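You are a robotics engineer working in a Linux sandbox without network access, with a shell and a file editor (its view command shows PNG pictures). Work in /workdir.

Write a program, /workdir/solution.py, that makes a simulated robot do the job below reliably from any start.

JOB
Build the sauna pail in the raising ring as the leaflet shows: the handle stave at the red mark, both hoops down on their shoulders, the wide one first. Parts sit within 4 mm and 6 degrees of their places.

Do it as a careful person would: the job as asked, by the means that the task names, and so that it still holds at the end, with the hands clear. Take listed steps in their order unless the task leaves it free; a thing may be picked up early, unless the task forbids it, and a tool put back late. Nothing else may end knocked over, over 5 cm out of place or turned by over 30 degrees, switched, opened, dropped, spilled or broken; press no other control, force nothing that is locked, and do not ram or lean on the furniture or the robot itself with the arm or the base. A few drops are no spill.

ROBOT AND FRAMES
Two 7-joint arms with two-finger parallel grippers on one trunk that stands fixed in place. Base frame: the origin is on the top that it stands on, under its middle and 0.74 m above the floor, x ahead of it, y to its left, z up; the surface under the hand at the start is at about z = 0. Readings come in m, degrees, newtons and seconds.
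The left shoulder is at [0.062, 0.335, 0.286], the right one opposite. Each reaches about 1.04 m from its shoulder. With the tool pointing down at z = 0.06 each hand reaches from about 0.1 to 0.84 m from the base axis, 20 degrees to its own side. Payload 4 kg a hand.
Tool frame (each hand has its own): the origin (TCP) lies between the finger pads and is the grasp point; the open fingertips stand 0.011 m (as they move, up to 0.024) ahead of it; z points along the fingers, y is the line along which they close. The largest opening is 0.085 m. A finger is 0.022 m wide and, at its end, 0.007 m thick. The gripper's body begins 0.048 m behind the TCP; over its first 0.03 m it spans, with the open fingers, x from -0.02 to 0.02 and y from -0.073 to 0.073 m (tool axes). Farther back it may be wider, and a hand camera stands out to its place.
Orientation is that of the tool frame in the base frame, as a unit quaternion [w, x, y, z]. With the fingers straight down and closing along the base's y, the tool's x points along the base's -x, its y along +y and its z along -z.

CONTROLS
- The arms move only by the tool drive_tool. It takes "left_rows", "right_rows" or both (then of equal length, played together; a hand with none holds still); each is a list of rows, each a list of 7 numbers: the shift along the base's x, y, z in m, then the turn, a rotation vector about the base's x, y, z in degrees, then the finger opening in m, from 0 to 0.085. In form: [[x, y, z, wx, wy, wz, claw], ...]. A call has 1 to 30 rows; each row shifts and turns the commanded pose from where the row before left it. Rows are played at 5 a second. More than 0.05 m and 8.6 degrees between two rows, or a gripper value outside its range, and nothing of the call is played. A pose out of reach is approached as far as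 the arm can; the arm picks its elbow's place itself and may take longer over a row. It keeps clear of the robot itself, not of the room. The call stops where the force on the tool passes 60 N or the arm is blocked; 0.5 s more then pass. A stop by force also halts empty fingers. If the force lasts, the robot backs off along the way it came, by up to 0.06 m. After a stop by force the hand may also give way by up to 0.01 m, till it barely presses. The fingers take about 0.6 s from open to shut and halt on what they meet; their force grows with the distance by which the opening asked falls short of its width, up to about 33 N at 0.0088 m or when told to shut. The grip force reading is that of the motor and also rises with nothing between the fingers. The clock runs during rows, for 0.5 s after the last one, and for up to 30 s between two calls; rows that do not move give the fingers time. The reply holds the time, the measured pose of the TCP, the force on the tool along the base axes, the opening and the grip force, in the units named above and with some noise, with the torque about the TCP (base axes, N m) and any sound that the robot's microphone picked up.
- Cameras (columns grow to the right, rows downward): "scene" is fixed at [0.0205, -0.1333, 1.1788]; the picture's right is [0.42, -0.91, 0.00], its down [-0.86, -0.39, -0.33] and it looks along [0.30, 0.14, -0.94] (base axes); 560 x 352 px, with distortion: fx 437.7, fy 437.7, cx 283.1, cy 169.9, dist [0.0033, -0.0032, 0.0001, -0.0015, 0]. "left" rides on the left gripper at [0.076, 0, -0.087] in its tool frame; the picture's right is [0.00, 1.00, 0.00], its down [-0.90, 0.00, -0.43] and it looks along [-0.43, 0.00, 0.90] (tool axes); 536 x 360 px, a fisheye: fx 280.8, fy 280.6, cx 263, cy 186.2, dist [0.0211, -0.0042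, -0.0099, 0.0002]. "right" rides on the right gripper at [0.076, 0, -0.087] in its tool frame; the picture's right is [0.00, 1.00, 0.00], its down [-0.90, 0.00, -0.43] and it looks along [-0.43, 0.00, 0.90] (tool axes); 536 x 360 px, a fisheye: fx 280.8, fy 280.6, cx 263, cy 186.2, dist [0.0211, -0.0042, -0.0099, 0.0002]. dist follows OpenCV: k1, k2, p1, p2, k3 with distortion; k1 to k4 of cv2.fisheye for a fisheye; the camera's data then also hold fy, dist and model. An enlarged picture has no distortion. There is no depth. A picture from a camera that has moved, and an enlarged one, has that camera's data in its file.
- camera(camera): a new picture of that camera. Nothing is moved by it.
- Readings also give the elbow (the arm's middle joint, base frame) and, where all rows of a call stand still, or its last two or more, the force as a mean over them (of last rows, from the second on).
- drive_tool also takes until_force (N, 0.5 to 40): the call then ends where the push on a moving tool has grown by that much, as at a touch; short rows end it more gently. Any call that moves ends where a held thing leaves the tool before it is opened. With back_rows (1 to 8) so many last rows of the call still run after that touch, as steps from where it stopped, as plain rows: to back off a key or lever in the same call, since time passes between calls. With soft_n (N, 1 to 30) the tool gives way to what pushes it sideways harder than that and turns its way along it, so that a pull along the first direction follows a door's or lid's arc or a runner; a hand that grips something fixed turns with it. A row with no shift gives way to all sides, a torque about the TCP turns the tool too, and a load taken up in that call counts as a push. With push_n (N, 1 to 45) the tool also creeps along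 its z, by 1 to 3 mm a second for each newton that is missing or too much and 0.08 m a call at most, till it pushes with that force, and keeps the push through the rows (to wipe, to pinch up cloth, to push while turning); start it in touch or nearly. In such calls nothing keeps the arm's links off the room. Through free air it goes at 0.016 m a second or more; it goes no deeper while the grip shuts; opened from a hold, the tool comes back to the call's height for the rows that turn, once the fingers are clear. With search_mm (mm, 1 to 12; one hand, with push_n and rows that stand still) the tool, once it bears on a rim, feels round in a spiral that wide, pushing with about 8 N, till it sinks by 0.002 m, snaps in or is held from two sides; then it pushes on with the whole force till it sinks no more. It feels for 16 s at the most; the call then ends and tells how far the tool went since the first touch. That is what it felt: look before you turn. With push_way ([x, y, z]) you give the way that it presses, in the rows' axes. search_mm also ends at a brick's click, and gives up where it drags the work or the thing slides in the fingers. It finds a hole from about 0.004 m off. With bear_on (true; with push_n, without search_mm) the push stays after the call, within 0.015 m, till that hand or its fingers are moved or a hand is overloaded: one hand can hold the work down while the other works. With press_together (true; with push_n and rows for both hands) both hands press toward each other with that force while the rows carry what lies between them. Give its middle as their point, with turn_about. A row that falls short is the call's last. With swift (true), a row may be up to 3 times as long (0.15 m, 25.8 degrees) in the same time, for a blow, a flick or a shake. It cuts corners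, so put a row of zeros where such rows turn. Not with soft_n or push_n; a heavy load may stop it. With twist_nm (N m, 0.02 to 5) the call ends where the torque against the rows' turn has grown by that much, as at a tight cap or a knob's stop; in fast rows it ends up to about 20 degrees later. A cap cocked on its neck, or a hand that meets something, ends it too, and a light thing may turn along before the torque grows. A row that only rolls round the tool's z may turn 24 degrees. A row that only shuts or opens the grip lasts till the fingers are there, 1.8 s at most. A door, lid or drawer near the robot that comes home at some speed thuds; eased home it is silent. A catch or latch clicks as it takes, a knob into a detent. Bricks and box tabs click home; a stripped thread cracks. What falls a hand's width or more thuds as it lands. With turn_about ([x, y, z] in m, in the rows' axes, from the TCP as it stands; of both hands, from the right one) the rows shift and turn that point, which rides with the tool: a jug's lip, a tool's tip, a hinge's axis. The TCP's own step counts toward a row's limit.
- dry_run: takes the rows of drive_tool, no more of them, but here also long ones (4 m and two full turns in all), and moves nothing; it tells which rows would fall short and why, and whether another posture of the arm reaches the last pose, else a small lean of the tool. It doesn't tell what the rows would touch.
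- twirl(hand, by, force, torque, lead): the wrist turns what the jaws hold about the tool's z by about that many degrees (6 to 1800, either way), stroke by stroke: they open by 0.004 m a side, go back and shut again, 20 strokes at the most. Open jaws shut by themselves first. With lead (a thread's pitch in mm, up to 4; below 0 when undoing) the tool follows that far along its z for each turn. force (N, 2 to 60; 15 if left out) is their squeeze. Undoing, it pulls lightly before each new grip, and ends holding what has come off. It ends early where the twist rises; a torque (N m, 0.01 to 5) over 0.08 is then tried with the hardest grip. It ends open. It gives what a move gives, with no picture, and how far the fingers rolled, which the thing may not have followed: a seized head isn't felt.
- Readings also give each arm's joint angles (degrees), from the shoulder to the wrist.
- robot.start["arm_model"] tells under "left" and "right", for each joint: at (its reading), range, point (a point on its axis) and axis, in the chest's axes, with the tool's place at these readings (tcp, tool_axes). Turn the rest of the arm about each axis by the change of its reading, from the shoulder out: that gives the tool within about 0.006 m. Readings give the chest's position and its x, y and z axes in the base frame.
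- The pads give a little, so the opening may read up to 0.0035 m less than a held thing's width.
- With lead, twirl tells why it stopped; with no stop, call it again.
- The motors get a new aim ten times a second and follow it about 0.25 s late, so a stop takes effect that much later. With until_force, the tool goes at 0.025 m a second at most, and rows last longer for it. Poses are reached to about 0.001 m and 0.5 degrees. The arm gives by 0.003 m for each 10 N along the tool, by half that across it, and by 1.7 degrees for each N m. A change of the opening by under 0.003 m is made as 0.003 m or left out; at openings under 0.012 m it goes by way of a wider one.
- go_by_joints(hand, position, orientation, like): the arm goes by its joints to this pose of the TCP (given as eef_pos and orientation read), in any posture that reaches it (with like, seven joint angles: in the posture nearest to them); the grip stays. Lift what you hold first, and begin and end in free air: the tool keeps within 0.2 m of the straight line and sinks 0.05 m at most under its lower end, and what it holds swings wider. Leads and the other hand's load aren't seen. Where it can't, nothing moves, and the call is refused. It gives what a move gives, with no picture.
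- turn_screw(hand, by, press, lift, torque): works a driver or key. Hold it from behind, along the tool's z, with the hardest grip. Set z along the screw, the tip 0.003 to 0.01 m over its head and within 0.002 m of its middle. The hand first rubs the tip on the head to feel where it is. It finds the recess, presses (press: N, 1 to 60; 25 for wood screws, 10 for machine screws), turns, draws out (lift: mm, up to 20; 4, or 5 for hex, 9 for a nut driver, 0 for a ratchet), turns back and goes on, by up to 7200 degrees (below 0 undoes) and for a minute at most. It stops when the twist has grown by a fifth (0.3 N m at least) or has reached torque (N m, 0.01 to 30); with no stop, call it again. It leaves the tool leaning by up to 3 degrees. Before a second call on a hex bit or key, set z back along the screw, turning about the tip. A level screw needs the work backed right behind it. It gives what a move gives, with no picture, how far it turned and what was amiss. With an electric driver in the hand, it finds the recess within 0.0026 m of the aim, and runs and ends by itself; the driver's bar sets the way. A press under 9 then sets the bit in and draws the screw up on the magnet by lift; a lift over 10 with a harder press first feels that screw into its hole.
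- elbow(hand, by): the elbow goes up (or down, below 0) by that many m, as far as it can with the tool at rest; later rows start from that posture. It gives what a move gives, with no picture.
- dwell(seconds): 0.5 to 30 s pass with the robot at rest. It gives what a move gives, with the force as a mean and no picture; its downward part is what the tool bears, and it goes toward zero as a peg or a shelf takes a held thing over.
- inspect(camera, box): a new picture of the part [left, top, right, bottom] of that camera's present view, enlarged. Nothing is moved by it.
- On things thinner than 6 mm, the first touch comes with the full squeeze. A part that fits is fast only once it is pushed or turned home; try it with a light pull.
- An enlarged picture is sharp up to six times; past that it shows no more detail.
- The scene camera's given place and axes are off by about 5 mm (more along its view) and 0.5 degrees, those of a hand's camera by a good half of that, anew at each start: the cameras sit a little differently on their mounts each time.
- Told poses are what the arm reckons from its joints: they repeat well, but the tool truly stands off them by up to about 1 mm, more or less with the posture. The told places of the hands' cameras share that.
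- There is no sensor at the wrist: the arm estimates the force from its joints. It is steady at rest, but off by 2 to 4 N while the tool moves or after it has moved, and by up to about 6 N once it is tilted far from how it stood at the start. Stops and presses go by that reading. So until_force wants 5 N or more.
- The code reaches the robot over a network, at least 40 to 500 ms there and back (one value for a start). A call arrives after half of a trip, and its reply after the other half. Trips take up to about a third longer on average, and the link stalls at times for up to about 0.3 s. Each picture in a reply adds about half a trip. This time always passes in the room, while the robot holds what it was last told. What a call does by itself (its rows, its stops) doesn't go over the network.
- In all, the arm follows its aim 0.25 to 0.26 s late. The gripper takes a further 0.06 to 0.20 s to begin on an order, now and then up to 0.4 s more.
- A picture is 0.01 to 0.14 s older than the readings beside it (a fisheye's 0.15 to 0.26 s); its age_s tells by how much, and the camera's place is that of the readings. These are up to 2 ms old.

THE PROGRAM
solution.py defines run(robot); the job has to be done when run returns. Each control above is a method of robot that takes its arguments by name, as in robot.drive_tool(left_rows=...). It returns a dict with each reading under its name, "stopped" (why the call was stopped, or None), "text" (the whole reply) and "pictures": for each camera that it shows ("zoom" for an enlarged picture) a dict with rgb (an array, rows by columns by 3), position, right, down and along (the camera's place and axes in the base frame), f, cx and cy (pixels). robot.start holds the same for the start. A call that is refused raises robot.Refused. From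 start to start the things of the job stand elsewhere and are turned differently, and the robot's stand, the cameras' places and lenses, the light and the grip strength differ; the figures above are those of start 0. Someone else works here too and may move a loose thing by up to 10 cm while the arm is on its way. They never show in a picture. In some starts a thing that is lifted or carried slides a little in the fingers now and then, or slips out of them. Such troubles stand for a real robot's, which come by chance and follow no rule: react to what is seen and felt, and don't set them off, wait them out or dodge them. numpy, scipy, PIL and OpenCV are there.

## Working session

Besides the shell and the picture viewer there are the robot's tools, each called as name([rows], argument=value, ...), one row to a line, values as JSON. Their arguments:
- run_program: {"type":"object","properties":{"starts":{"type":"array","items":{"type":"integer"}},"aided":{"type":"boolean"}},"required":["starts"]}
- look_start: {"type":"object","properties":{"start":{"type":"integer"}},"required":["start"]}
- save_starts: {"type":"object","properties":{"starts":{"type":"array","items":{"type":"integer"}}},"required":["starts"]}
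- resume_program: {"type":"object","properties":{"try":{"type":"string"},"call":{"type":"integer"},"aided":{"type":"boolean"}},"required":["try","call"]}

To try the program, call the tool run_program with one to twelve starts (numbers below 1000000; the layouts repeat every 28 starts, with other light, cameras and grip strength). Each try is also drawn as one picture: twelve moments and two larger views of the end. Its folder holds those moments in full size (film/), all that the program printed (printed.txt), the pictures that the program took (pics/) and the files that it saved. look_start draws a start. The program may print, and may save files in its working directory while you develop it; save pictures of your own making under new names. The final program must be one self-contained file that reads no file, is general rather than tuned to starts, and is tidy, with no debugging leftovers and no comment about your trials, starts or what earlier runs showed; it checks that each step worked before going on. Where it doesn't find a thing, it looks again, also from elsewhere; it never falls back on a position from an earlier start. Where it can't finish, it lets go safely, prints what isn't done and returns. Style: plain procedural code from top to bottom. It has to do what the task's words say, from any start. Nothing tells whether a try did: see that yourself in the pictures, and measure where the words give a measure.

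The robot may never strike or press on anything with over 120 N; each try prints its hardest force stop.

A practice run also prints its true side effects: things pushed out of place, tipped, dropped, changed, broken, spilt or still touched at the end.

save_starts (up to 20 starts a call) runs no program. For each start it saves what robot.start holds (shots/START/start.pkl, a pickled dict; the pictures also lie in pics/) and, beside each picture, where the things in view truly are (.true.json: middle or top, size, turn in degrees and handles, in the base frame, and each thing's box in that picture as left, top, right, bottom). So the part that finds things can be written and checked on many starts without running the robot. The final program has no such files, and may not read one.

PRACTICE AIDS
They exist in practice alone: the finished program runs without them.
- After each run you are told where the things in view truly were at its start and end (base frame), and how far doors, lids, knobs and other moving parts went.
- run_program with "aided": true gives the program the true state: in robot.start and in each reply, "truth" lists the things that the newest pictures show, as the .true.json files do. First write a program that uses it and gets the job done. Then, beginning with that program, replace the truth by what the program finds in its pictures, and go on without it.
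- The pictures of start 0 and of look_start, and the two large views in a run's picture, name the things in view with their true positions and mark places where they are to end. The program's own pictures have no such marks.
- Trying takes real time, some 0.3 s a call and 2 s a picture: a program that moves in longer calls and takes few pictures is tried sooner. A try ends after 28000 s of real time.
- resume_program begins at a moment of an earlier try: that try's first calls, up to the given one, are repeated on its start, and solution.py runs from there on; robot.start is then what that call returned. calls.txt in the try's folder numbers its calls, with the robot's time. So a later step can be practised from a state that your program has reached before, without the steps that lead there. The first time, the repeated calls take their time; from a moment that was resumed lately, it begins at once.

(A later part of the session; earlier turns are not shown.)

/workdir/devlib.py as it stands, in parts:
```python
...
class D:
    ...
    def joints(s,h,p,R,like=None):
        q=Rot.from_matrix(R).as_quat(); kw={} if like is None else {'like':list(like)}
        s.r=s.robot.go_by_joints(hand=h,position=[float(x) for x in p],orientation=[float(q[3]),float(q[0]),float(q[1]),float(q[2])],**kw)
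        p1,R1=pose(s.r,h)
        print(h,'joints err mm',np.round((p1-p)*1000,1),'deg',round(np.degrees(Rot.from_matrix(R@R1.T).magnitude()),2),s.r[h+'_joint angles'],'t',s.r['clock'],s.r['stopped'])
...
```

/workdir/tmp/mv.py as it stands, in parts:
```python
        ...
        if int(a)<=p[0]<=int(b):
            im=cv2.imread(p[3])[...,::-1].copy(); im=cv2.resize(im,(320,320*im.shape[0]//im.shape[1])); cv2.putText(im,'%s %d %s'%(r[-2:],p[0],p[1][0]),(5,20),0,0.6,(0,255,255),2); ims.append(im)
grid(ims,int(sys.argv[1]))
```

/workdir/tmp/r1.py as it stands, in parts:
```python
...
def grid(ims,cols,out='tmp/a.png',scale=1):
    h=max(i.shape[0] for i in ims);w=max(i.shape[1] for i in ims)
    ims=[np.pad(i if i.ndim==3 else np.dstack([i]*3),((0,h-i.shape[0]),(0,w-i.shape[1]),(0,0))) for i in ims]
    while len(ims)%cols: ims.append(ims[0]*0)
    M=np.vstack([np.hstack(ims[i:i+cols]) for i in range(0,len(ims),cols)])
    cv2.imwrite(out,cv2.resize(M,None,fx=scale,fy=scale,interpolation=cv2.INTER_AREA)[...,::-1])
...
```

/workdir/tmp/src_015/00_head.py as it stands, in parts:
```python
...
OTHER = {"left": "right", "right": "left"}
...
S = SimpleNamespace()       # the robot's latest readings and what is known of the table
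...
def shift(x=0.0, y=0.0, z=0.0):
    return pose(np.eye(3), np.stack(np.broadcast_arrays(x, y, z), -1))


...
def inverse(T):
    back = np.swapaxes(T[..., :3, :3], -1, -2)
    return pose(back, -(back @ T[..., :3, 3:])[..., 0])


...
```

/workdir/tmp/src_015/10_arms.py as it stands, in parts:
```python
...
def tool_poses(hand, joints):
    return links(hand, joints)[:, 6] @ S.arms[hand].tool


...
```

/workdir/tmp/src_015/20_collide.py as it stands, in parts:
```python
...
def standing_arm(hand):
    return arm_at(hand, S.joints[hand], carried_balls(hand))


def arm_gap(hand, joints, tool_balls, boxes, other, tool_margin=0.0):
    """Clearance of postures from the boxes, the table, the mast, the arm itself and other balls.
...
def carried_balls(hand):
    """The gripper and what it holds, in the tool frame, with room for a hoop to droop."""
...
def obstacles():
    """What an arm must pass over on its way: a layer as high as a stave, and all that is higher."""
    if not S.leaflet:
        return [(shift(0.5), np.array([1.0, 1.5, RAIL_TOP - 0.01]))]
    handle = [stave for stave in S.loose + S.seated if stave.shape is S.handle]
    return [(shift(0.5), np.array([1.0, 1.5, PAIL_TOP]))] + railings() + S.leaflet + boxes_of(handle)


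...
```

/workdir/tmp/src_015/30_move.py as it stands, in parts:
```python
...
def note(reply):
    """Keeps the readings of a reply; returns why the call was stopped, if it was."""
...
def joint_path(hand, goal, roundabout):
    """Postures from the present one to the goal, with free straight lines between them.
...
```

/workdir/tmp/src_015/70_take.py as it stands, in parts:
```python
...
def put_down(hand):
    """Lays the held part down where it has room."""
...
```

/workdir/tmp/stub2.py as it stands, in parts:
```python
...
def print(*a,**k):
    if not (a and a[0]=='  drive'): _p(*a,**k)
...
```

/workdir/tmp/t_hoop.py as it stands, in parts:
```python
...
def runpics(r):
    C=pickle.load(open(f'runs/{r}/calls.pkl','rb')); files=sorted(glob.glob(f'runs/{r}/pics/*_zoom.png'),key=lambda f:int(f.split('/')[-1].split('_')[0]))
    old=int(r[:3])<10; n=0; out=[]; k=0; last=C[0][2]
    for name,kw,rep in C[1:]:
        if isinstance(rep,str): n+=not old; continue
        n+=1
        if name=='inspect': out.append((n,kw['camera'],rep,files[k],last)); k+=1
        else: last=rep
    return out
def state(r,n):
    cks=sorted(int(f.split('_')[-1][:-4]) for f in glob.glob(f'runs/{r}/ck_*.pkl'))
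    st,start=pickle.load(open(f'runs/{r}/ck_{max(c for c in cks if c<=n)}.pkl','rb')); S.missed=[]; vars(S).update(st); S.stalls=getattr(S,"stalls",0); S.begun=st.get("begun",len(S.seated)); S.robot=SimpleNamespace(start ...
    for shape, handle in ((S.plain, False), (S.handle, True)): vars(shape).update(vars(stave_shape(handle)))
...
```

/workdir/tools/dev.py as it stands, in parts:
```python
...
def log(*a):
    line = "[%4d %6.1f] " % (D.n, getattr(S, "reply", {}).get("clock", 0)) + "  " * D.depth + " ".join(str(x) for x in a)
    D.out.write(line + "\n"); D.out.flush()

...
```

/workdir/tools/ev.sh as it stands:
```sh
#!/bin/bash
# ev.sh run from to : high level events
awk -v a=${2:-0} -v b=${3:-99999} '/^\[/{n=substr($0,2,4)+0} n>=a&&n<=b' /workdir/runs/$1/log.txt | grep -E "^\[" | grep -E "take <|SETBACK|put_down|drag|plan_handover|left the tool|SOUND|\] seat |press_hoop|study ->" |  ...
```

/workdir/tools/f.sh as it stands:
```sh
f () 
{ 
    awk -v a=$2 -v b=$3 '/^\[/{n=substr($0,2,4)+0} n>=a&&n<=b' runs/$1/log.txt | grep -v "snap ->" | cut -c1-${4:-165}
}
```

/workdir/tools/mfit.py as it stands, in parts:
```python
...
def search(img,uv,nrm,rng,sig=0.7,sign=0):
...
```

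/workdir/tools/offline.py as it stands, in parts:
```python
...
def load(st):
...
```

View /workdir/tmp/a.png

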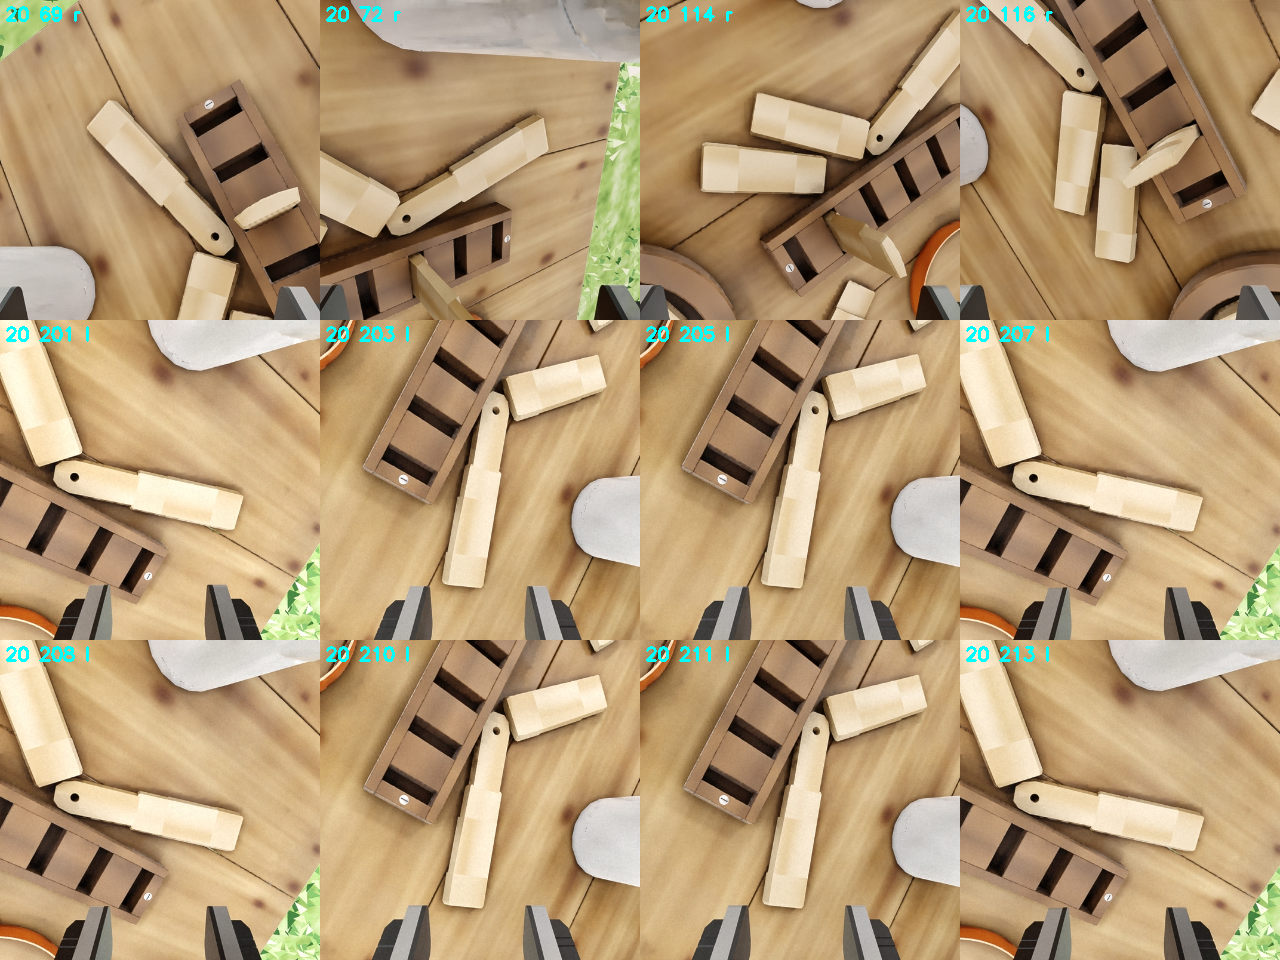

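```bash
cd /workdir; . tools/f.sh; n=$(grep -m1 "FAULT DROP" runs/015_start114/log.txt | cut -c2-5); f 015_start114 $n 999 150 | grep -v "^      <" | head -70; grep -B12 -m1 Traceback runs/015_start113/log.txt | cut -c1-150 | tail -5; tools/ev.sh 015_start113 250 2000 150 | head -30
```

```text
[ 314 1028.6]   drive r [77.  53.1  0. ] [0. 0. 0.] claw 0.0 {'until_force': 10} F [-0.7, -1.0, -1.3] w 0.0096 stopped in row 19 (right hand): the for
[ 314 1037.4]   FAULT DROP
[ 315 1037.4]   drive r [0. 0. 0.] [0. 0. 0.] claw 0.02  F [-1.1, -0.2, -3.5] w 0.0204 
[ 315 1037.4]   SOUND ['heard: thud']
[ 316 1038.9]   drive r [ 0.  0. 30.] [0. 0. 0.] claw 0.02  F [-3.4, -5.7, -24.2] w 0.0196 
[ 317 1040.2]   drive r [0. 0. 0.] [0. 0. 0.] claw 0.0  F [-3.6, 5.2, -11.3] w 0.0 
[ 318 1041.9]   drive r [0. 0. 0.] [0. 0. 0.] claw 0.0  F [-3.4, 5.3, -11.3] w 0.0 
[ 318 1043.0]   !!SETBACK in seat injected drop
[ 318 1043.0] free_hands
[ 319 1043.0]   drive r [0. 0. 0.] [0. 0. 0.] claw 0.0  F [-3.5, 5.5, -11.3] w 0.0 
[ 320 1044.4]   drive r [0. 0. 0.] [0. 0. 0.] claw 0.026  F [0.2, 1.1, -0.2] w 0.026 
[ 320 1047.3] check_pail
[ 328 1069.5]   stands -> False truth handle stave [ 4. -0.  1.] tilt 3 (mine 4) (0.1s)
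[ 328 1069.5]   stands -> False truth pail stave [1. 2. 1.] tilt 3 (mine 4) (0.0s)
[ 328 1069.5]   stands -> True truth pail stave [-1. -0.  1.] tilt 0 (mine 4) (0.0s)
[ 328 1069.5]   stands -> True truth pail stave [-1.  1.  1.] tilt 0 (mine 4) (0.0s)
[ 328 1069.5]   stands -> True truth pail stave [-1.  0.  1.] tilt 0 (mine 4) (0.0s)
[ 328 1069.5]   stands -> True truth pail stave [-1.  1.  1.] tilt 0 (mine 4) (0.0s)
[ 328 1069.5]   stands -> True truth pail stave [-1. -0.  1.] tilt 0 (mine 4) (0.0s)
[ 328 1069.5]   stands -> False truth pail stave [-22.  31.   1.] tilt 0 (mine 4) (0.1s)
[ 334 1088.8]   stands -> False truth handle stave [ 4. -0.  1.] tilt 3 (mine 4) (0.1s)
[ 334 1088.8]   stands -> False truth pail stave [1. 2. 1.] tilt 3 (mine 4) (0.1s)
[ 334 1088.8]   stands -> False truth pail stave [-22.  31.   1.] tilt 0 (mine 4) (0.1s)
[ 340 1119.2]   stands -> False truth handle stave [ 4. -0.  1.] tilt 3 (mine 4) (0.1s)
[ 340 1119.2]   stands -> False truth pail stave [1. 2. 1.] tilt 3 (mine 4) (0.1s)
[ 340 1119.2]   stands -> False truth pail stave [-22.  31.   1.] tilt 0 (mine 4) (0.1s)
[ 340 1119.2]   find_askew <handle [0.388 0.14  0.07 ] z1.00> [pic,pic,pic,pic]
[ 340 1119.2]   find_askew -> True 0.49 truth handle stave [-0. -1.  0.] tilt 3 (mine 1) (5.0s)
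[ 340 1119.2]   find_askew <stave [0.377 0.176 0.07 ] z1.00> [pic,pic,pic,pic]
[ 340 1119.2]   find_askew -> True 0.38 truth pail stave [-2. -0.  0.] tilt 3 (mine 1) (4.1s)
[ 340 1119.2]   find_askew <stave [0.278 0.09  0.07 ] z1.00> [pic,pic,pic,pic]
[ 340 1119.2]   find_askew -> False 0.16 truth pail stave [-18.  33.   0.] tilt 0 (mine 1) (4.1s)
[ 340 1119.2] survey
[ 354 1189.4] survey -> 
[ 354 1189.4] CHECKPOINT seated 5 hoops 0
[ 354 1189.4] next_stave -> [<handle [0.391 0.141 0.07 ] z1.00>,<plan left open 0.031 cost 13.5 >] (5.4s)
[ 354 1189.4] study left <handle [0.391 0.141 0.07 ] z1.00>
[ 359 1239.1] study -> <handle [0.39  0.14  0.069] z1.00> 0.49 truth handle stave [-0. -0.  1.] tilt 3 (mine 0) (6.5s)
[ 359 1239.1] take <handle [0.39  0.14  0.069] z1.00> <plan left open 0.031 cost 13.8 > [pic,pic]
[ 361 1252.8]   drive l [0. 0. 0.] [0. 0. 0.] claw 0.031  F [-1.3, 0.1, -1.4] w 0.0316 
[ 363 1254.3]   drive l [ -0.   -0.3 -30.1] [ 0.2  0.1 -0. ] claw 0.031 {'until_force': 15} F [-2.5, -1.3, -1.2] w 0.0316 
[ 364 1257.5]   drive l [ -0.  -24.9 -24.9] [-0.3  0.   0. ] claw 0.031 {'until_force': 15} F [-2.5, -0.6, -2.0] w 0.0316 
[ 365 1260.0]   drive l [0. 0. 0.] [0. 0. 0.] claw 0.0  F [-3.4, -1.6, -1.7] w 0.01 
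[ 366 1261.8]   drive l [  0.    0.  149.7] [0. 0. 0.] claw 0.0 {'until_force': 25} F [-2.3, -0.6, -1.6] w 0.01 
[ 367 1268.7]   drive l [ 0.   0.  49.9] [0. 0. 0.] claw 0.0 {'until_force': 25} F [-1.8, -0.4, -2.3] w 0.01 
[ 367 1271.6] put_down left
[ 367 1271.6]   !!SETBACK in put_down no free way for the left arm
[ 367 1271.6] free_hands
[ 368 1271.6]   drive l [0. 0. 0.] [0. 0. 0.] claw 0.0  F [-1.8, -0.8, -2.2] w 0.01 
[ 368 1274.8]   put_down left
[ 368 1274.8]     !!SETBACK in put_down no free way for the left arm
[ 368 1274.8] free_hands
[ 369 1274.8]   drive l [0. 0. 0.] [0. 0. 0.] claw 0.0  F [-1.8, -0.8, -2.2] w 0.01 
[ 369 1278.2]   put_down left
[ 369 1278.2]     !!SETBACK in put_down no free way for the left arm
[ 369 1278.2] free_hands
[ 370 1278.2]   drive l [0. 0. 0.] [0. 0. 0.] claw 0.0  F [-1.9, -0.7, -2.2] w 0.01 
[ 370 1281.7]   put_down left
[ 370 1281.7]     !!SETBACK in put_down no free way for the left arm
[ 370 1281.7] free_hands
[ 371 1281.7]   drive l [0. 0. 0.] [0. 0. 0.] claw 0.0  F [-1.9, -0.6, -2.2] w 0.01 
[ 371 1285.2]   put_down left
[ 371 1285.2]     !!SETBACK in put_down no free way for the left arm
[ 371 1285.2] free_hands
[ 372 1285.2]   drive l [0. 0. 0.] [0. 0. 0.] claw 0.0  F [-1.8, -0.8, -2.2] w 0.01 
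[ 372 1288.6]   put_down left
[ 372 1288.6]     !!SETBACK in put_down no free way for the left arm
[ 372 1288.6] free_hands
[ 373 1288.6]   drive l [0. 0. 0.] [0. 0. 0.] claw 0.0  F [-1.9, -0.7, -2.3] w 0.01 
[ 373 1292.2]   put_down left
[ 463 1531.6]   snap -> left (0.0s)
[ 463 1531.6] study -> <stave [0.192 0.404 0.027] z0.35> 0.71 truth pail stave [0. 2. 1.] tilt 66 (mine 70) (3.7s)
[ 463 1531.6] take <stave [0.192 0.404 0.027] z0.35> <plan left open 0.059 cost 6.4 > [pic,pic]
[ 465 1542.0]   REFUSED go_by_joints it found no way there; nothing moved
[1443 3055.8] Traceback (most recent call last):
[ 252 810.1] study -> <stave [ 0.235 -0.191 0.064] z1.00> 0.70 truth pail stave [0. 2. 2.] tilt 0 (mine 4) (3.1s)
[ 252 810.1] take <stave [ 0.235 -0.191 0.064] z1.00> <plan right open 0.026 cost 1.9 direct> 
[ 259 830.3] seat right
[ 277 879.4] study -> <stave [ 0.235 -0.145 0.065] z1.00> 0.62 truth pail stave [0. 2. 1.] tilt 0 (mine 4) (1.8s)
[ 277 879.4] take <stave [ 0.235 -0.145 0.065] z1.00> <plan right open 0.026 cost 1.7 direct> 
[ 284 898.4] seat right
[ 302 943.8] study -> <stave [0.323 0.034 0.007] z-0.02> 0.70 truth pail stave [-0. 2. -0.] tilt 95 (mine 91) (3.8s)
[ 302 943.8] take <stave [0.323 0.034 0.007] z-0.02> <plan right open 0.047 cost 2.1 > 
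[ 309 969.9] plan_handover -> True (0.4s)
[ 319 991.8] seat left
[ 326 1019.7] SOUND ['heard: thud']
[ 329 1026.8] !!SETBACK in seat injected drop
[ 369 1205.2] study -> <stave [0.175 0.138 0.068] z1.00> 0.42 truth pail stave [1. 1. 2.] tilt 0 (mine 4) (5.2s)
[ 369 1205.2] take <stave [0.175 0.138 0.068] z1.00> <plan right open 0.026 cost 3.5 direct> 
[ 376 1228.3] put_down right
[ 424 1417.2] study -> <stave [ 0.328 -0.28 0.006] z-0.00> 0.59 truth pail stave [ 1. -0. -0.] tilt 87 (mine 90) (5.2s)
[ 424 1417.2] take <stave [ 0.328 -0.28 0.006] z-0.00> <plan right open 0.059 cost 0.5 > 
[ 431 1444.9] plan_handover -> True (0.4s)
[ 442 1472.2] seat left
[ 463 1531.6] study -> <stave [0.192 0.404 0.027] z0.35> 0.71 truth pail stave [0. 2. 1.] tilt 66 (mine 70) (3.7s)
[ 463 1531.6] take <stave [0.192 0.404 0.027] z0.35> <plan left open 0.059 cost 6.4 > 
```

```bash
cd /workdir; python3 - <<'E'
import pickle,numpy as np
np.set_printoptions(precision=1,suppress=True,linewidth=200)
C=pickle.load(open('runs/015_start113/calls.pkl','rb'))
for n in list(range(461,476))+[600,601,1440]:
    name,kw,rep=C[n]
    if name!='go_by_joints': print(n,name); continue
    print(n,kw['hand'],np.array(kw['like']),np.array(kw['position'])*100, rep if isinstance(rep,str) else (np.array(rep[kw['hand']+'_joint angles']),np.array(rep[kw['hand']+'_eef_pos'])*100))
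print(C[0][2]['arm_model']['left']['range'])
E
cat tmp/stub.py | head -60
```

```text
461 inspect
462 left [ -39.4    7.9    0.3  112.3   -0.3   79.6 -108.1] [23.5 47.1 25.3] (array([ -40.2,    7.9,   -0.5,  112.1,   -0.3,   79.7, -108. ]), array([23.5, 47.1, 25.4]))
463 inspect
464 left [-22.3 -16.   -1.2 105.7 -38.2  41.9 -79.1] [50.8 36.4 53. ] (array([-22.4, -16. ,  -1.4, 105.7, -38.2,  41.6, -79.1]), array([50.8, 36.4, 53. ]))
465 left [ -4.5 -39.9  -1.8  99.2 -76.    4.2 -50.2] [33.  30.9 92.1] it found no way there; nothing moved
466 left [-13.4 -27.9  -1.6 102.5 -57.1  22.9 -64.6] [47.2 30.7 75.3] (array([-13.5, -27.9,  -1.4, 102.4, -57.6,  23.3, -64. ]), array([47.2, 30.7, 75.3]))
467 left [ -4.5 -39.9  -1.8  99.2 -76.    4.2 -50.2] [33.  30.9 92.1] (array([ -5. , -39.9,  -1.9,  99.2, -74.7,   4.6, -51.8]), array([33. , 30.9, 92.1]))
468 left [  13.1  -63.8   -2.5   92.8 -113.2  -33.4  -22.1] [ 5.2 46.6 94.5] (array([ -68.7,  -36.1,   44.2,   94. , -102.5,   78.1,  -93.2]), array([ 5.1, 46.6, 94.5]))
469 left [ -18.7  -61.9   20.5   90.2 -127.1    3.4  -42.8] [-10.   49.2 101.2] (array([ -71.6,  -32.5,   51.6,   90.8, -120.5,   65.1, -106.6]), array([-10. ,  49.2, 101.2]))
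470 left [ -20.2  -60.1   24.2   88.6 -136.1   -3.1  -49.5] [-11.1  55.1  99. ] (array([-107.3,  -13.5,   46.8,   89.2, -130.1,   82.9, -139.6]), array([-11.1,  55.2,  99. ]))
471 left [ -38.   -50.6   21.8   87.8 -140.9    5.8  -66. ] [ -6.2  50.4 103.8] (array([-102.9,  -26.7,   34.9,   88.2, -123.3,   60.8, -141.1]), array([ -6.2,  50.5, 103.8]))
472 left [ -35.8  -57.2   15.9   87.3 -137.5   -5.3  -66.7] [ -8.1  46.1 102. ] (array([ -95.2,  -32.2,   43. ,   87.9, -113.1,   62.2, -147. ]), array([ -8.1,  46.2, 102. ]))
473 left [ -32.   -59.9   19.9   87.1 -132.4   -4.6  -69.7] [-13.3  48.  100.9] (array([ -85.1,  -31.7,   51. ,   87.7, -113.2,   60.8, -143.5]), array([-13.3,  48. , 100.9]))
474 left [ -26.9  -59.7   23.9   87.  -132.5   -5.3  -67.9] [-14.3  53.2  99.3] (array([ -76.5,  -30.3,   54.1,   87.8, -111.2,   58.1, -140.9]), array([-14.3,  53.3,  99.3]))
475 left [ -22.6  -59.    25.5   87.1 -131.5   -6.6  -66.6] [-12.8  56.8  98.3] (array([ -70.8,  -30.1,   54. ,   87.8, -108.6,   55.6, -138.8]), array([-12.8,  56.9,  98.3]))
600 left [  -9.   -62.3   26.    87.  -124.2  -13.2  -60.8] [-10.7  63.1  95.1] (array([ -46.2,  -37.9,   55.8,   87.4,  -94.7,   43.6, -128.8]), array([-10.7,  63.1,  95.1]))
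601 left [  -7.5  -62.8   26.3   86.9 -123.2  -13.9  -60.6] [-10.7  64.   94.7] (array([ -43.3,  -39. ,   55.7,   87.4,  -93.1,   41.2, -128. ]), array([-10.8,  64. ,  94.7]))
1440 left [ -34.9  -50.8   23.3   87.1 -137.6    3.4  -70.6] [ -7.   52.5 103.1] (array([ -97.9,  -25.9,   37.6,   87.3, -120.3,   59.8, -143.8]), array([ -6.9,  52.5, 103.1]))
[[-175.0, 175.0], [-126.0, 126.0], [-175.0, 175.0], [2.0, 145.0], [-175.0, 175.0], [-117.0, 117.0], [-175.0, 175.0]]
exec(open('tmp/t_hoop.py').read())
class Stub:
    class Refused(Exception): pass
    def __init__(s,start): s.start=start
    def drive_tool(s,**kw):
        for h in HANDS:
            if h+'_rows' in kw:
                r=np.array(kw[h+'_rows']); assert np.abs(r[:,:3]).max()<0.05 and np.abs(r[:,3:6]).max()<8.6 and len(r)<=30
                t=r.sum(0); G=S.tool[h].copy(); G[:3,:3]=Rotation.from_rotvec(np.radians(t[3:6])).as_matrix()@G[:3,:3]; G[:3,3]+=t[:3]
                j,ok=settle(h,S.joints[h][None],G[None]); S.joints[h]=j[0]; S.tool[h]=G; S.width[h]=max(r[-1,6],s.thick)
                print('  drive',h,(t[:3]*1000).round(1),t[3:6].round(1),r[-1,6],ok[0],'rel',(G[:3,3]-S.ring[:3,3]).round(4), '' if S.held[h] is None else (G@S.held[h].grip)[:3,3]-S.ring[:3,3])
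    def go_by_joints(s,hand,like,**k):
        S.joints[hand]=np.array(like)+S.zeros[hand]; S.tool[hand]=tool_poses(hand,S.joints[hand][None])[0]
note=lambda r:None
snap=lambda *a:1
close_views=lambda *a:[]
fit=lambda pics,shape,g,*a,**k:(g[0],0.9)
align=lambda pics,shape,g,*a,**k:(g,0.9)
def st(r,n): state(r,n); S.robot=Stub(S.robot.start); S.setbacks=0
if sys.argv[0].endswith('stub.py'):
    st('009_start0',576); S.robot.thick=0.0035
    hoop=S.hoops[1]; seq=[S.ring@shift(0,0.002,0.119)@turn('x',-13),S.ring@shift(0,0,0.11)@turn('x',4),S.ring@shift(0,0,0.103)]
    find_on_pail=lambda *a:seq.pop(0)
    add_hoop(); print(S.hoops_on)
    S.hoops_on=0; S.hoops[0].pose=S.ring@shift(z=0.06)@turn('y',-4); press_hoop(S.hoops[0])
    st('009_start0',275); S.robot.thick=0.0097; s=S.loose[0]; p=plan_stave(s,HANDS,0.001); take(s,p,[]); t0=time.time(); put_down(p.hand); print(s.pose,time.time()-t0)
    S.leaflet and check_pail(); S.loose.pop(0); add_stave()
```

```bash
cd /workdir; cat > tmp/t_pd.py <<'E'
exec(open('tmp/t_hoop.py').read())
r='015_start114'; state(r,354); C=pickle.load(open(f'runs/{r}/calls.pkl','rb'))
h=[s for s in S.loose if s.shape is S.handle][0]
note(C[365][2]); h.pose=shift(-0.001,0,0)@h.pose; h.grip=inverse(S.tool['left'])@h.pose; S.held['left']=h; S.loose=[s for s in S.loose if s is not h]; note(C[367][2])
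print(S.joints,S.tool['left'],h.grip)
def travel(hand,goal):
    print('goal',goal,tool_poses(hand,goal[None])[0])
    balls=carried_balls(hand); line=np.linspace(S.joints[hand],goal,12)
    print(arm_gap(hand,line,balls,obstacles(),standing_arm(OTHER[hand]),-0.01)); print(tool_poses(hand,line)[:,:3,3].T)
    t0=time.time()
    try: print(joint_path(hand,goal,False))
    except NoWay as e: print(e,time.time()-t0)
    sys.exit()
put_down('left')
E
OMP_NUM_THREADS=1 python3 tmp/t_pd.py
```

```text
{'left': array([136.2511,  -8.5465, 142.2988, 112.0082, -41.9807,  72.4472, -66.1407]), 'right': array([ -89.4865,   33.6572, -104.2347,   73.18  ,   35.4871,  111.49  ,   87.2438])} [[ 0.0071  1.      0.0013  0.3906]
 [ 0.7043 -0.0041 -0.7099  0.1495]
 [-0.7098  0.0059 -0.7043  0.3339]
 [ 0.      0.      0.      1.    ]] [[ 0.2302 -0.7283 -0.6454  0.4442]
 [-0.4394  0.514  -0.7367  0.2856]
 [ 0.8683  0.4532 -0.2017 -0.3629]
 [ 0.      0.      0.      1.    ]]Traceback (most recent call last):
  File "/workdir/tmp/t_pd.py", line 14, in <module>
    put_down('left')
    ~~~~~~~~^^^^^^^^
  File "src/70_take.py", line 204, in put_down
    raise Setback("there is no free place to put a part down")
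Setback: there is no free place to put a part down
```

```bash
cd /workdir; python3 - <<'E'
import cv2,glob,numpy as np
ims=[]
for s in (113,114,115,116,118,122,124,125):
    f=sorted(glob.glob(f'runs/015_start{s}/film/*'))
    if s==113: print(f)
    im=cv2.imread(f'runs/015_start{s}/film.png'); print(im.shape)
E
```

```text
['runs/015_start113/film/00_0s.png', 'runs/015_start113/film/01_49s.png', 'runs/015_start113/film/02_164s.png', 'runs/015_start113/film/03_263s.png', 'runs/015_start113/film/04_412s.png', 'runs/015_start113/film/05_653s.png', 'runs/015_start113/film/06_1008s.png', 'runs/015_start113/film/07_1256s.png', 'runs/015_start113/film/08_1567s.png', 'runs/015_start113/film/09_1926s.png', 'runs/015_start113/film/10_2497s.png', 'runs/015_start113/film/11_3056s.png']
(1000, 1280, 3)
(1000, 1280, 3)
(1000, 1280, 3)
(1000, 1280, 3)
(1000, 1280, 3)
(1000, 1280, 3)
(1000, 1280, 3)
(1000, 1280, 3)
```

```bash
cd /workdir; sed -i 's/^h=\[s for s in S.loose if s.shape is S.handle\]\[0\]/print([(s.shape is S.handle,s.pose[:3,3],round(s.share,2)) for s in S.loose]); h=min(S.loose,key=lambda s:apart(s.pose,S.ring@shift(0.07,0,0.07))[0])/' tmp/t_pd.py; OMP_NUM_THREADS=1 python3 tmp/t_pd.py;  python3 - <<'E'
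import cv2,glob,numpy as np
ims=[]
for s in (113,115,116,118,122,125):
    im=cv2.imread(f'/workdir/runs/015_start{s}/film.png'); ims.append(im[-400:])
cv2.imwrite('/workdir/tmp/a.png',cv2.resize(np.vstack([np.hstack(ims[i:i+2]) for i in (0,2,4)]),None,fx=0.7,fy=0.7,interpolation=cv2.INTER_AREA))
E
```

```text
[(True, array([0.6802, 0.7173, 0.0749]), np.float64(0.53)), (True, array([0.391 , 0.1406, 0.07  ]), np.float64(0.49)), (False, array([ 0.2424, -0.2663,  0.0072]), np.float64(0.63)), (False, array([0.3807, 0.5533, 0.0262]), np.float64(0.62)), (False, array([0.2518, 0.4129, 0.0074]), np.float64(0.5)), (False, array([0.38  , 0.1785, 0.0698]), np.float64(0.38))]
{'left': array([136.2511,  -8.5465, 142.2988, 112.0082, -41.9807,  72.4472, -66.1407]), 'right': array([ -89.4865,   33.6572, -104.2347,   73.18  ,   35.4871,  111.49  ,   87.2438])} [[ 0.0071  1.      0.0013  0.3906]
 [ 0.7043 -0.0041 -0.7099  0.1495]
 [-0.7098  0.0059 -0.7043  0.3339]
 [ 0.      0.      0.      1.    ]] [[-0.0019  0.7095 -0.7047  0.0391]
 [ 0.9998 -0.011  -0.0138  0.0008]
 [-0.0176 -0.7046 -0.7093  0.0506]
 [ 0.      0.      0.      1.    ]]
goal [ 137.5912   62.6426   70.7687   81.9363  -14.2048   84.6519 -102.1608] [[ 0.609   0.5129  0.6051  0.1066]
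 [ 0.3547 -0.8584  0.3706 -0.0919]
 [ 0.7095 -0.011  -0.7046  0.1794]
 [ 0.      0.      0.      1.    ]]
[ 0.0752  0.0946  0.1089  0.1182  0.1224  0.1103  0.07    0.0171 -0.0347 -0.0551 -0.0175  0.0127]
[[ 0.3908  0.3719  0.3491  0.3232  0.2951  0.2657  0.2359  0.2064  0.1781  0.1516  0.1276  0.1066]
 [ 0.1495  0.1187  0.0873  0.0562  0.0261 -0.0022 -0.0279 -0.0503 -0.0686 -0.082  -0.09   -0.0919]
 [ 0.3342  0.3549  0.3688  0.3754  0.3747  0.3665  0.351   0.3285  0.2994  0.2643  0.224   0.1794]]
no free way for the left arm 0.7936058044433594
```

View /workdir/tmp/a.png

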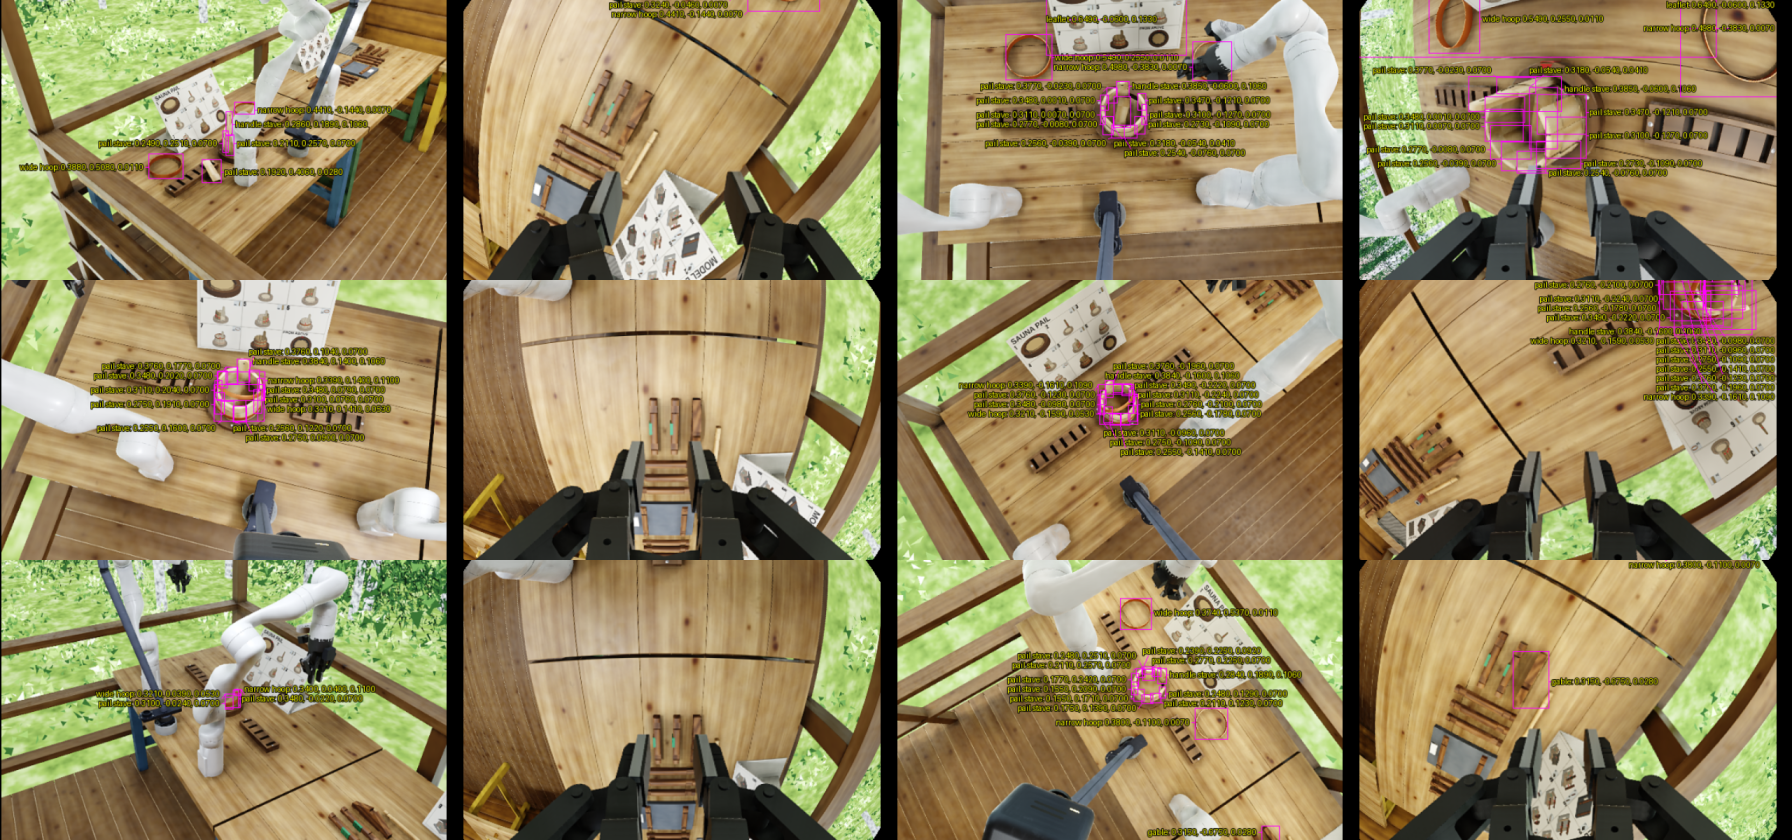

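```bash
cd /workdir; cat > tmp/pv.py <<'E'
exec(open('tmp/t_hoop.py').read())
import re
# pv.py COLS run:n ... : the two pictures before call n
ims=[]
for spec in sys.argv[2:]:
    r,n=spec.split(':')
    for p in [q for q in runpics(r) if q[0]<=int(n)][-2:]:
        im=cv2.imread(p[3])[...,::-1].copy(); im=cv2.resize(im,(400,400*im.shape[0]//im.shape[1])); cv2.putText(im,'%s %d %s'%(r[-3:],p[0],p[1][0]),(5,20),0,0.6,(0,255,255),2); ims.append(im)
grid(ims,int(sys.argv[1]))
E
for s in 116 117 118 119 122 124 112; do echo $s $(grep -m1 FAULTS runs/015_start$s/log.txt | cut -c14-); grep -A400 "SETBACK in slip_over injected" runs/015_start$s/log.txt | grep -m1 "find_on_pail ->" | cut -c1-200; done; for s in 113 115 116 125 118 119 124; do echo $s $(grep -m1 FAULTS runs/015_start$s/log.txt | cut -c14-); grep -A400 "SETBACK in seat injected" runs/015_start$s/log.txt | grep -m1 "stands ->" | cut -c1-100; done
```

```text
116 FAULTS {'stave': (9, 'hover'), 'hoop': (1, 'hover')}
[ 873 3053.3] find_on_pail -> None [('wide hoop', [0.321, 0.141, 0.053], 0), ('narrow hoop', [0.339, 0.14, 0.11], 35)] (0.2s)
117 FAULTS {'stave': (3, 'inside'), 'hoop': (1, 'near')}
[ 662 2124.1] find_on_pail -> None [('wide hoop', [0.269, -0.111, 0.053], 0), ('narrow hoop', [0.264, -0.057, 0.096], 56)] (0.2s)
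118 FAULTS {'stave': (5, 'inside'), 'hoop': (1, 'hover')}
[ 766 2520.9] find_on_pail -> None [('wide hoop', [0.321, -0.159, 0.053], 0), ('narrow hoop', [0.339, -0.161, 0.109], 35)] (0.3s)
119 FAULTS {'stave': (6, 'hover'), 'hoop': (0, 'hover')}
[ 647 2153.7] find_on_pail -> None [('wide hoop', [0.351, -0.036, 0.099], 50), ('narrow hoop', [0.518, -0.392, 0.007], 0)] (0.4s)
122 FAULTS {'stave': (7, 'inside'), 'hoop': (1, 'hover')}
[ 744 2493.8] find_on_pail -> None [('wide hoop', [0.321, 0.039, 0.053], 0), ('narrow hoop', [0.34, 0.04, 0.11], 37)] (0.2s)
124 FAULTS {'stave': (6, 'low'), 'hoop': (1, 'low')}
[ 633 2047.1] find_on_pail -> None [('wide hoop', [0.321, 0.14, 0.054], 0), ('narrow hoop', [0.339, 0.139, 0.109], 35)] (0.2s)
112 FAULTS {'stave': (4, 'low'), 'hoop': (1, 'near')}
[ 729 2592.9] find_on_pail -> None [('wide hoop', [0.319, -0.06, 0.053], 0), ('narrow hoop', [0.382, -0.25, 0.022], 168)] (0.2s)
113 FAULTS {'stave': (8, 'hover'), 'hoop': (0, 'hover')}
[ 338 1058.9]   stands -> True truth handle stave [2. 1. 1.] tilt 0 (mine 4) (0.0s)
115 FAULTS {'stave': (5, 'inside'), 'hoop': (1, 'hover')}
[ 230  677.3]   stands -> True truth handle stave [ 4. -0.  1.] tilt 1 (mine 4) (0.0s)
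116 FAULTS {'stave': (9, 'hover'), 'hoop': (1, 'hover')}
[ 396 1198.0]   stands -> True truth handle stave [-1. -0.  1.] tilt 2 (mine 4) (0.0s)
125 FAULTS {'stave': (5, 'inside'), 'hoop': (0, 'hover')}
[ 329 1041.1]   stands -> True truth handle stave [-0. -1.  1.] tilt 2 (mine 4) (0.0s)
118 FAULTS {'stave': (5, 'inside'), 'hoop': (1, 'hover')}
[ 250  770.1]   stands -> True truth handle stave [1. 1. 1.] tilt 0 (mine 4) (0.0s)
119 FAULTS {'stave': (6, 'hover'), 'hoop': (0, 'hover')}
[ 275  863.8]   stands -> True truth handle stave [ 0. -1.  1.] tilt 0 (mine 4) (0.0s)
124 FAULTS {'stave': (6, 'low'), 'hoop': (1, 'low')}
[ 312  971.4]   stands -> True truth handle stave [ 1. -1.  1.] tilt 0 (mine 4) (0.0s)
```

```bash
cd /workdir; python3 tmp/pv.py 4 015_start116:873 015_start117:662 015_start119:647 015_start124:633 015_start113:338 015_start115:230 015_start116:396 015_start125:329
```

```text
(no output)
```

View /workdir/tmp/a.png

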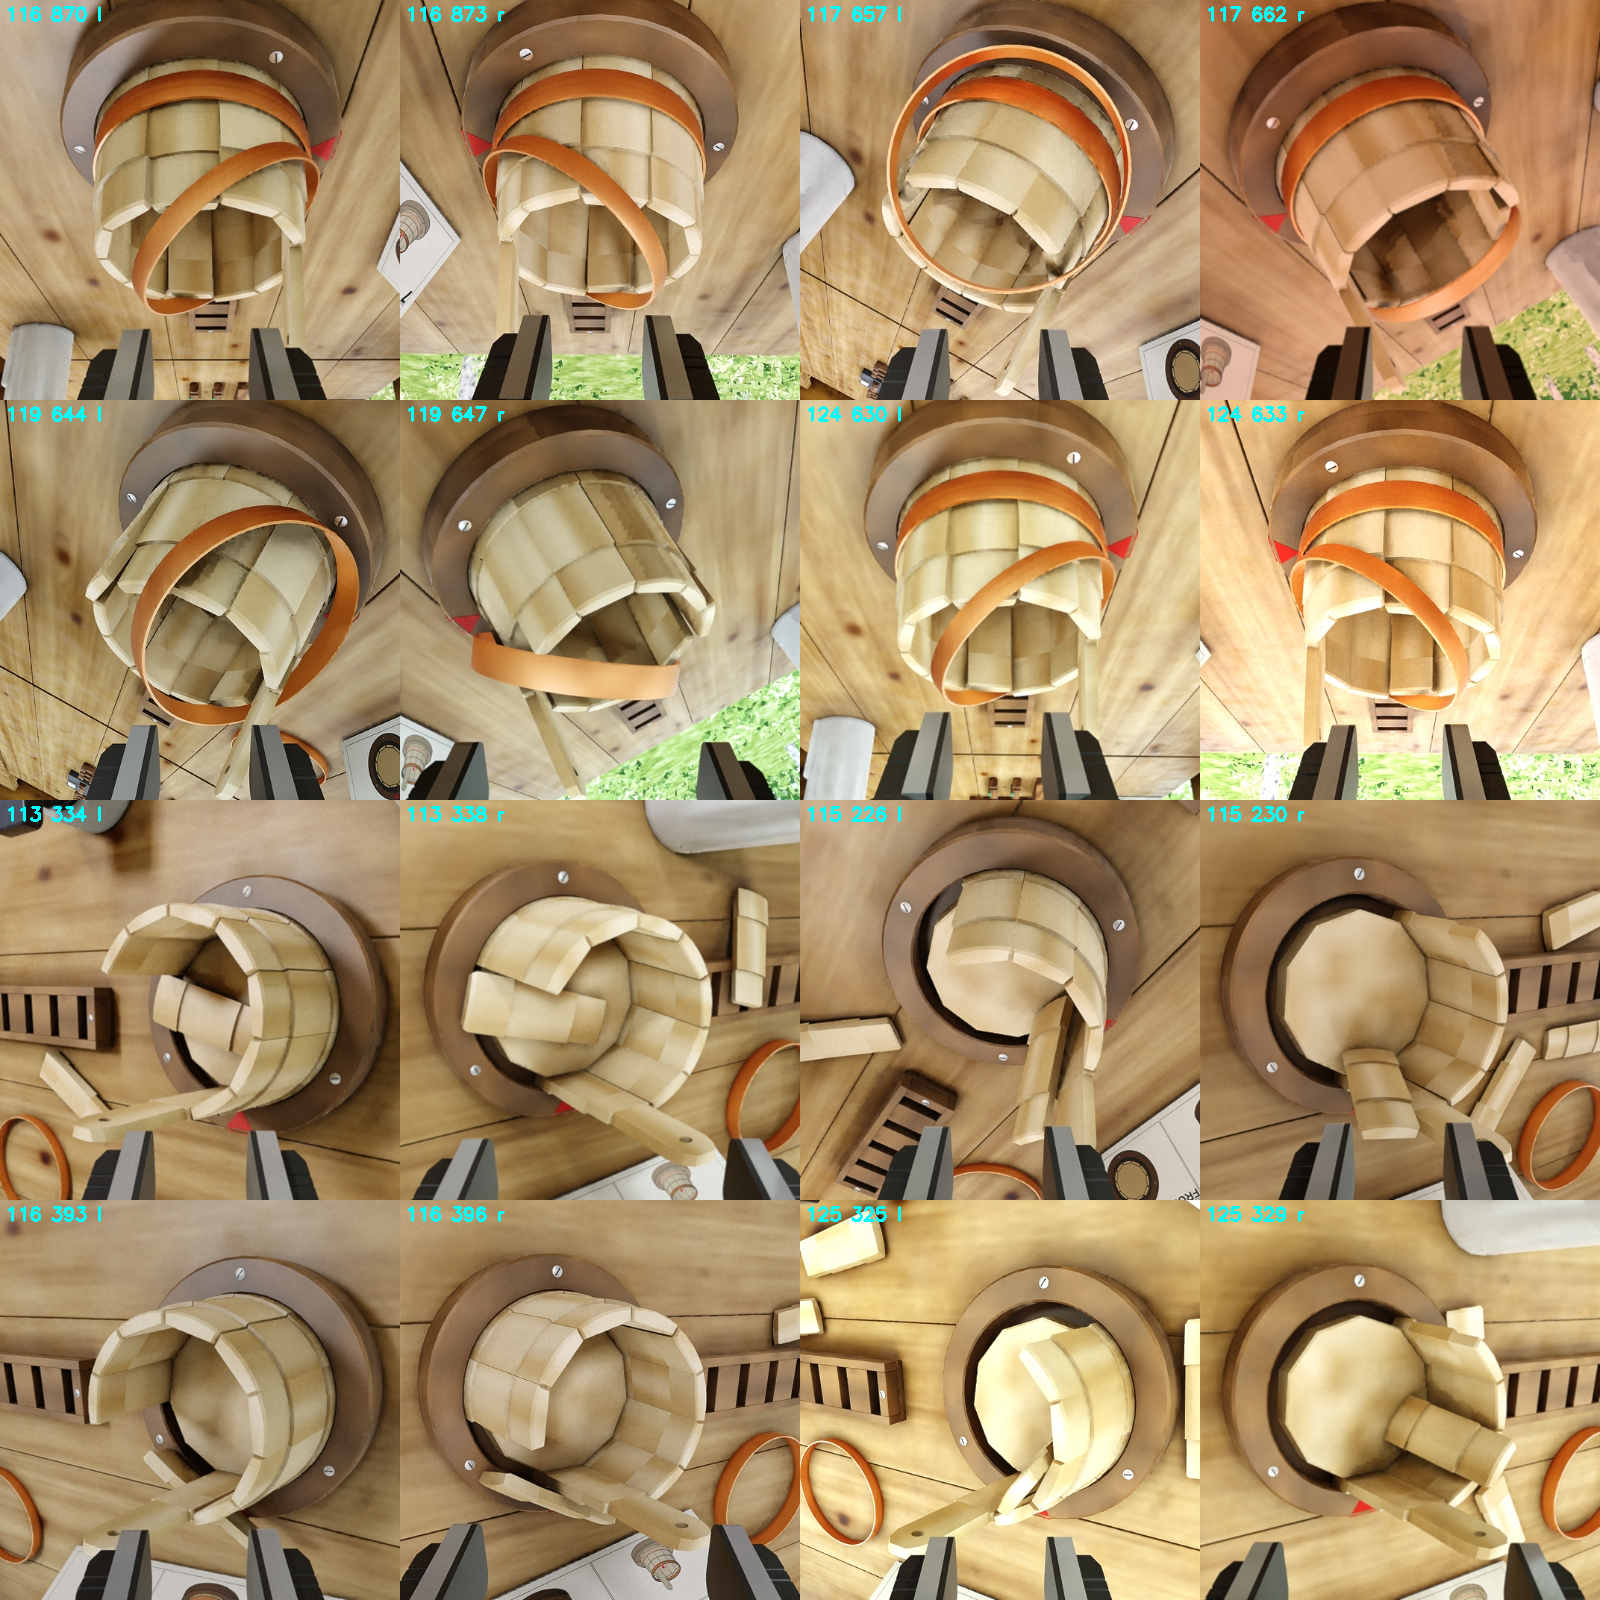

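```bash
cd /workdir; cat > tmp/slips.py <<'E'
import pickle,glob,numpy as np,re,os
n=0
for r in sorted(os.listdir('runs')):
    if r[:3] not in ('009','010','011','014','015') or not os.path.exists(f'runs/{r}/calls.pkl'): continue
    C=pickle.load(open(f'runs/{r}/calls.pkl','rb')); n+=1
    m=re.search(r'calibrate -> \S+ mm \[(.*?)\]',open(f'runs/{r}/log.txt').read()); ring=np.array(m[1].split(),float)
    out=[]; last=C[0][2]
    for k,(name,kw,rep) in enumerate(C):
        if not isinstance(rep,dict) or 'left_grip_width' not in rep: continue
        for h in ('left','right'):
            told=h+'_rows' in (kw or {}) and kw[h+'_rows'][-1][6]>0
            if k and 0.002<last[h+'_grip_width']<0.045 and last[h+'_finger_force']>15 and not told and (rep[h+'_grip_width']<0.0015 or 'left the tool' in (rep['stopped'] or '') and h in rep['stopped']) and not (out and k-out[-1][0]<4):
                out.append((k,name[:2],'w%.0f'%(last[h+'_grip_width']*1000),'r%.2f'%np.linalg.norm(np.array(rep[h+'_eef_pos'][:2])-ring)))
        last=rep
    if out: print(r,' '.join('%d:%s,%s,%s'%o for o in out[:9]))
print(n)
E
python3 tmp/slips.py
```

```text
009_start2 158:go,w39,r0.17 425:dr,w41,r0.40
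009_start9 319:dr,w41,r0.17
010_start29 52:go,w41,r0.23 259:go,w11,r0.48 401:dr,w41,r0.16 2436:dr,w41,r0.16 2789:dr,w41,r0.19 3055:dr,w41,r0.49 3581:dr,w42,r0.52
010_start30 52:dr,w38,r0.51
010_start35 235:dr,w41,r0.20 592:go,w4,r0.58
010_start36 181:dr,w12,r0.17 629:dr,w23,r0.55
010_start38 429:go,w10,r0.15 615:go,w4,r0.40
010_start41 52:dr,w34,r0.37 423:dr,w41,r0.19 532:dr,w41,r0.19 927:dr,w41,r0.20 966:dr,w41,r0.50 1081:dr,w41,r0.19 1289:dr,w42,r0.19 1527:dr,w41,r0.19 1597:dr,w42,r0.19
011_start29 81:dr,w37,r0.48 206:dr,w40,r0.14
011_start31 417:dr,w42,r0.27
011_start36 232:dr,w41,r0.27 421:go,w10,r0.16
011_start37 445:dr,w4,r0.37 486:go,w4,r0.42
011_start60 557:go,w6,r0.08
014_start90 207:dr,w40,r0.19
014_start94 345:dr,w41,r0.19
015_start112 397:dr,w42,r0.36 485:go,w10,r0.16 573:dr,w41,r0.32
015_start118 411:dr,w41,r0.38 450:go,w41,r0.33 487:dr,w41,r0.25 647:dr,w4,r0.38
015_start122 189:dr,w42,r0.17 312:dr,w40,r0.38
015_start125 101:go,w12,r0.23 712:dr,w41,r0.16
52
```

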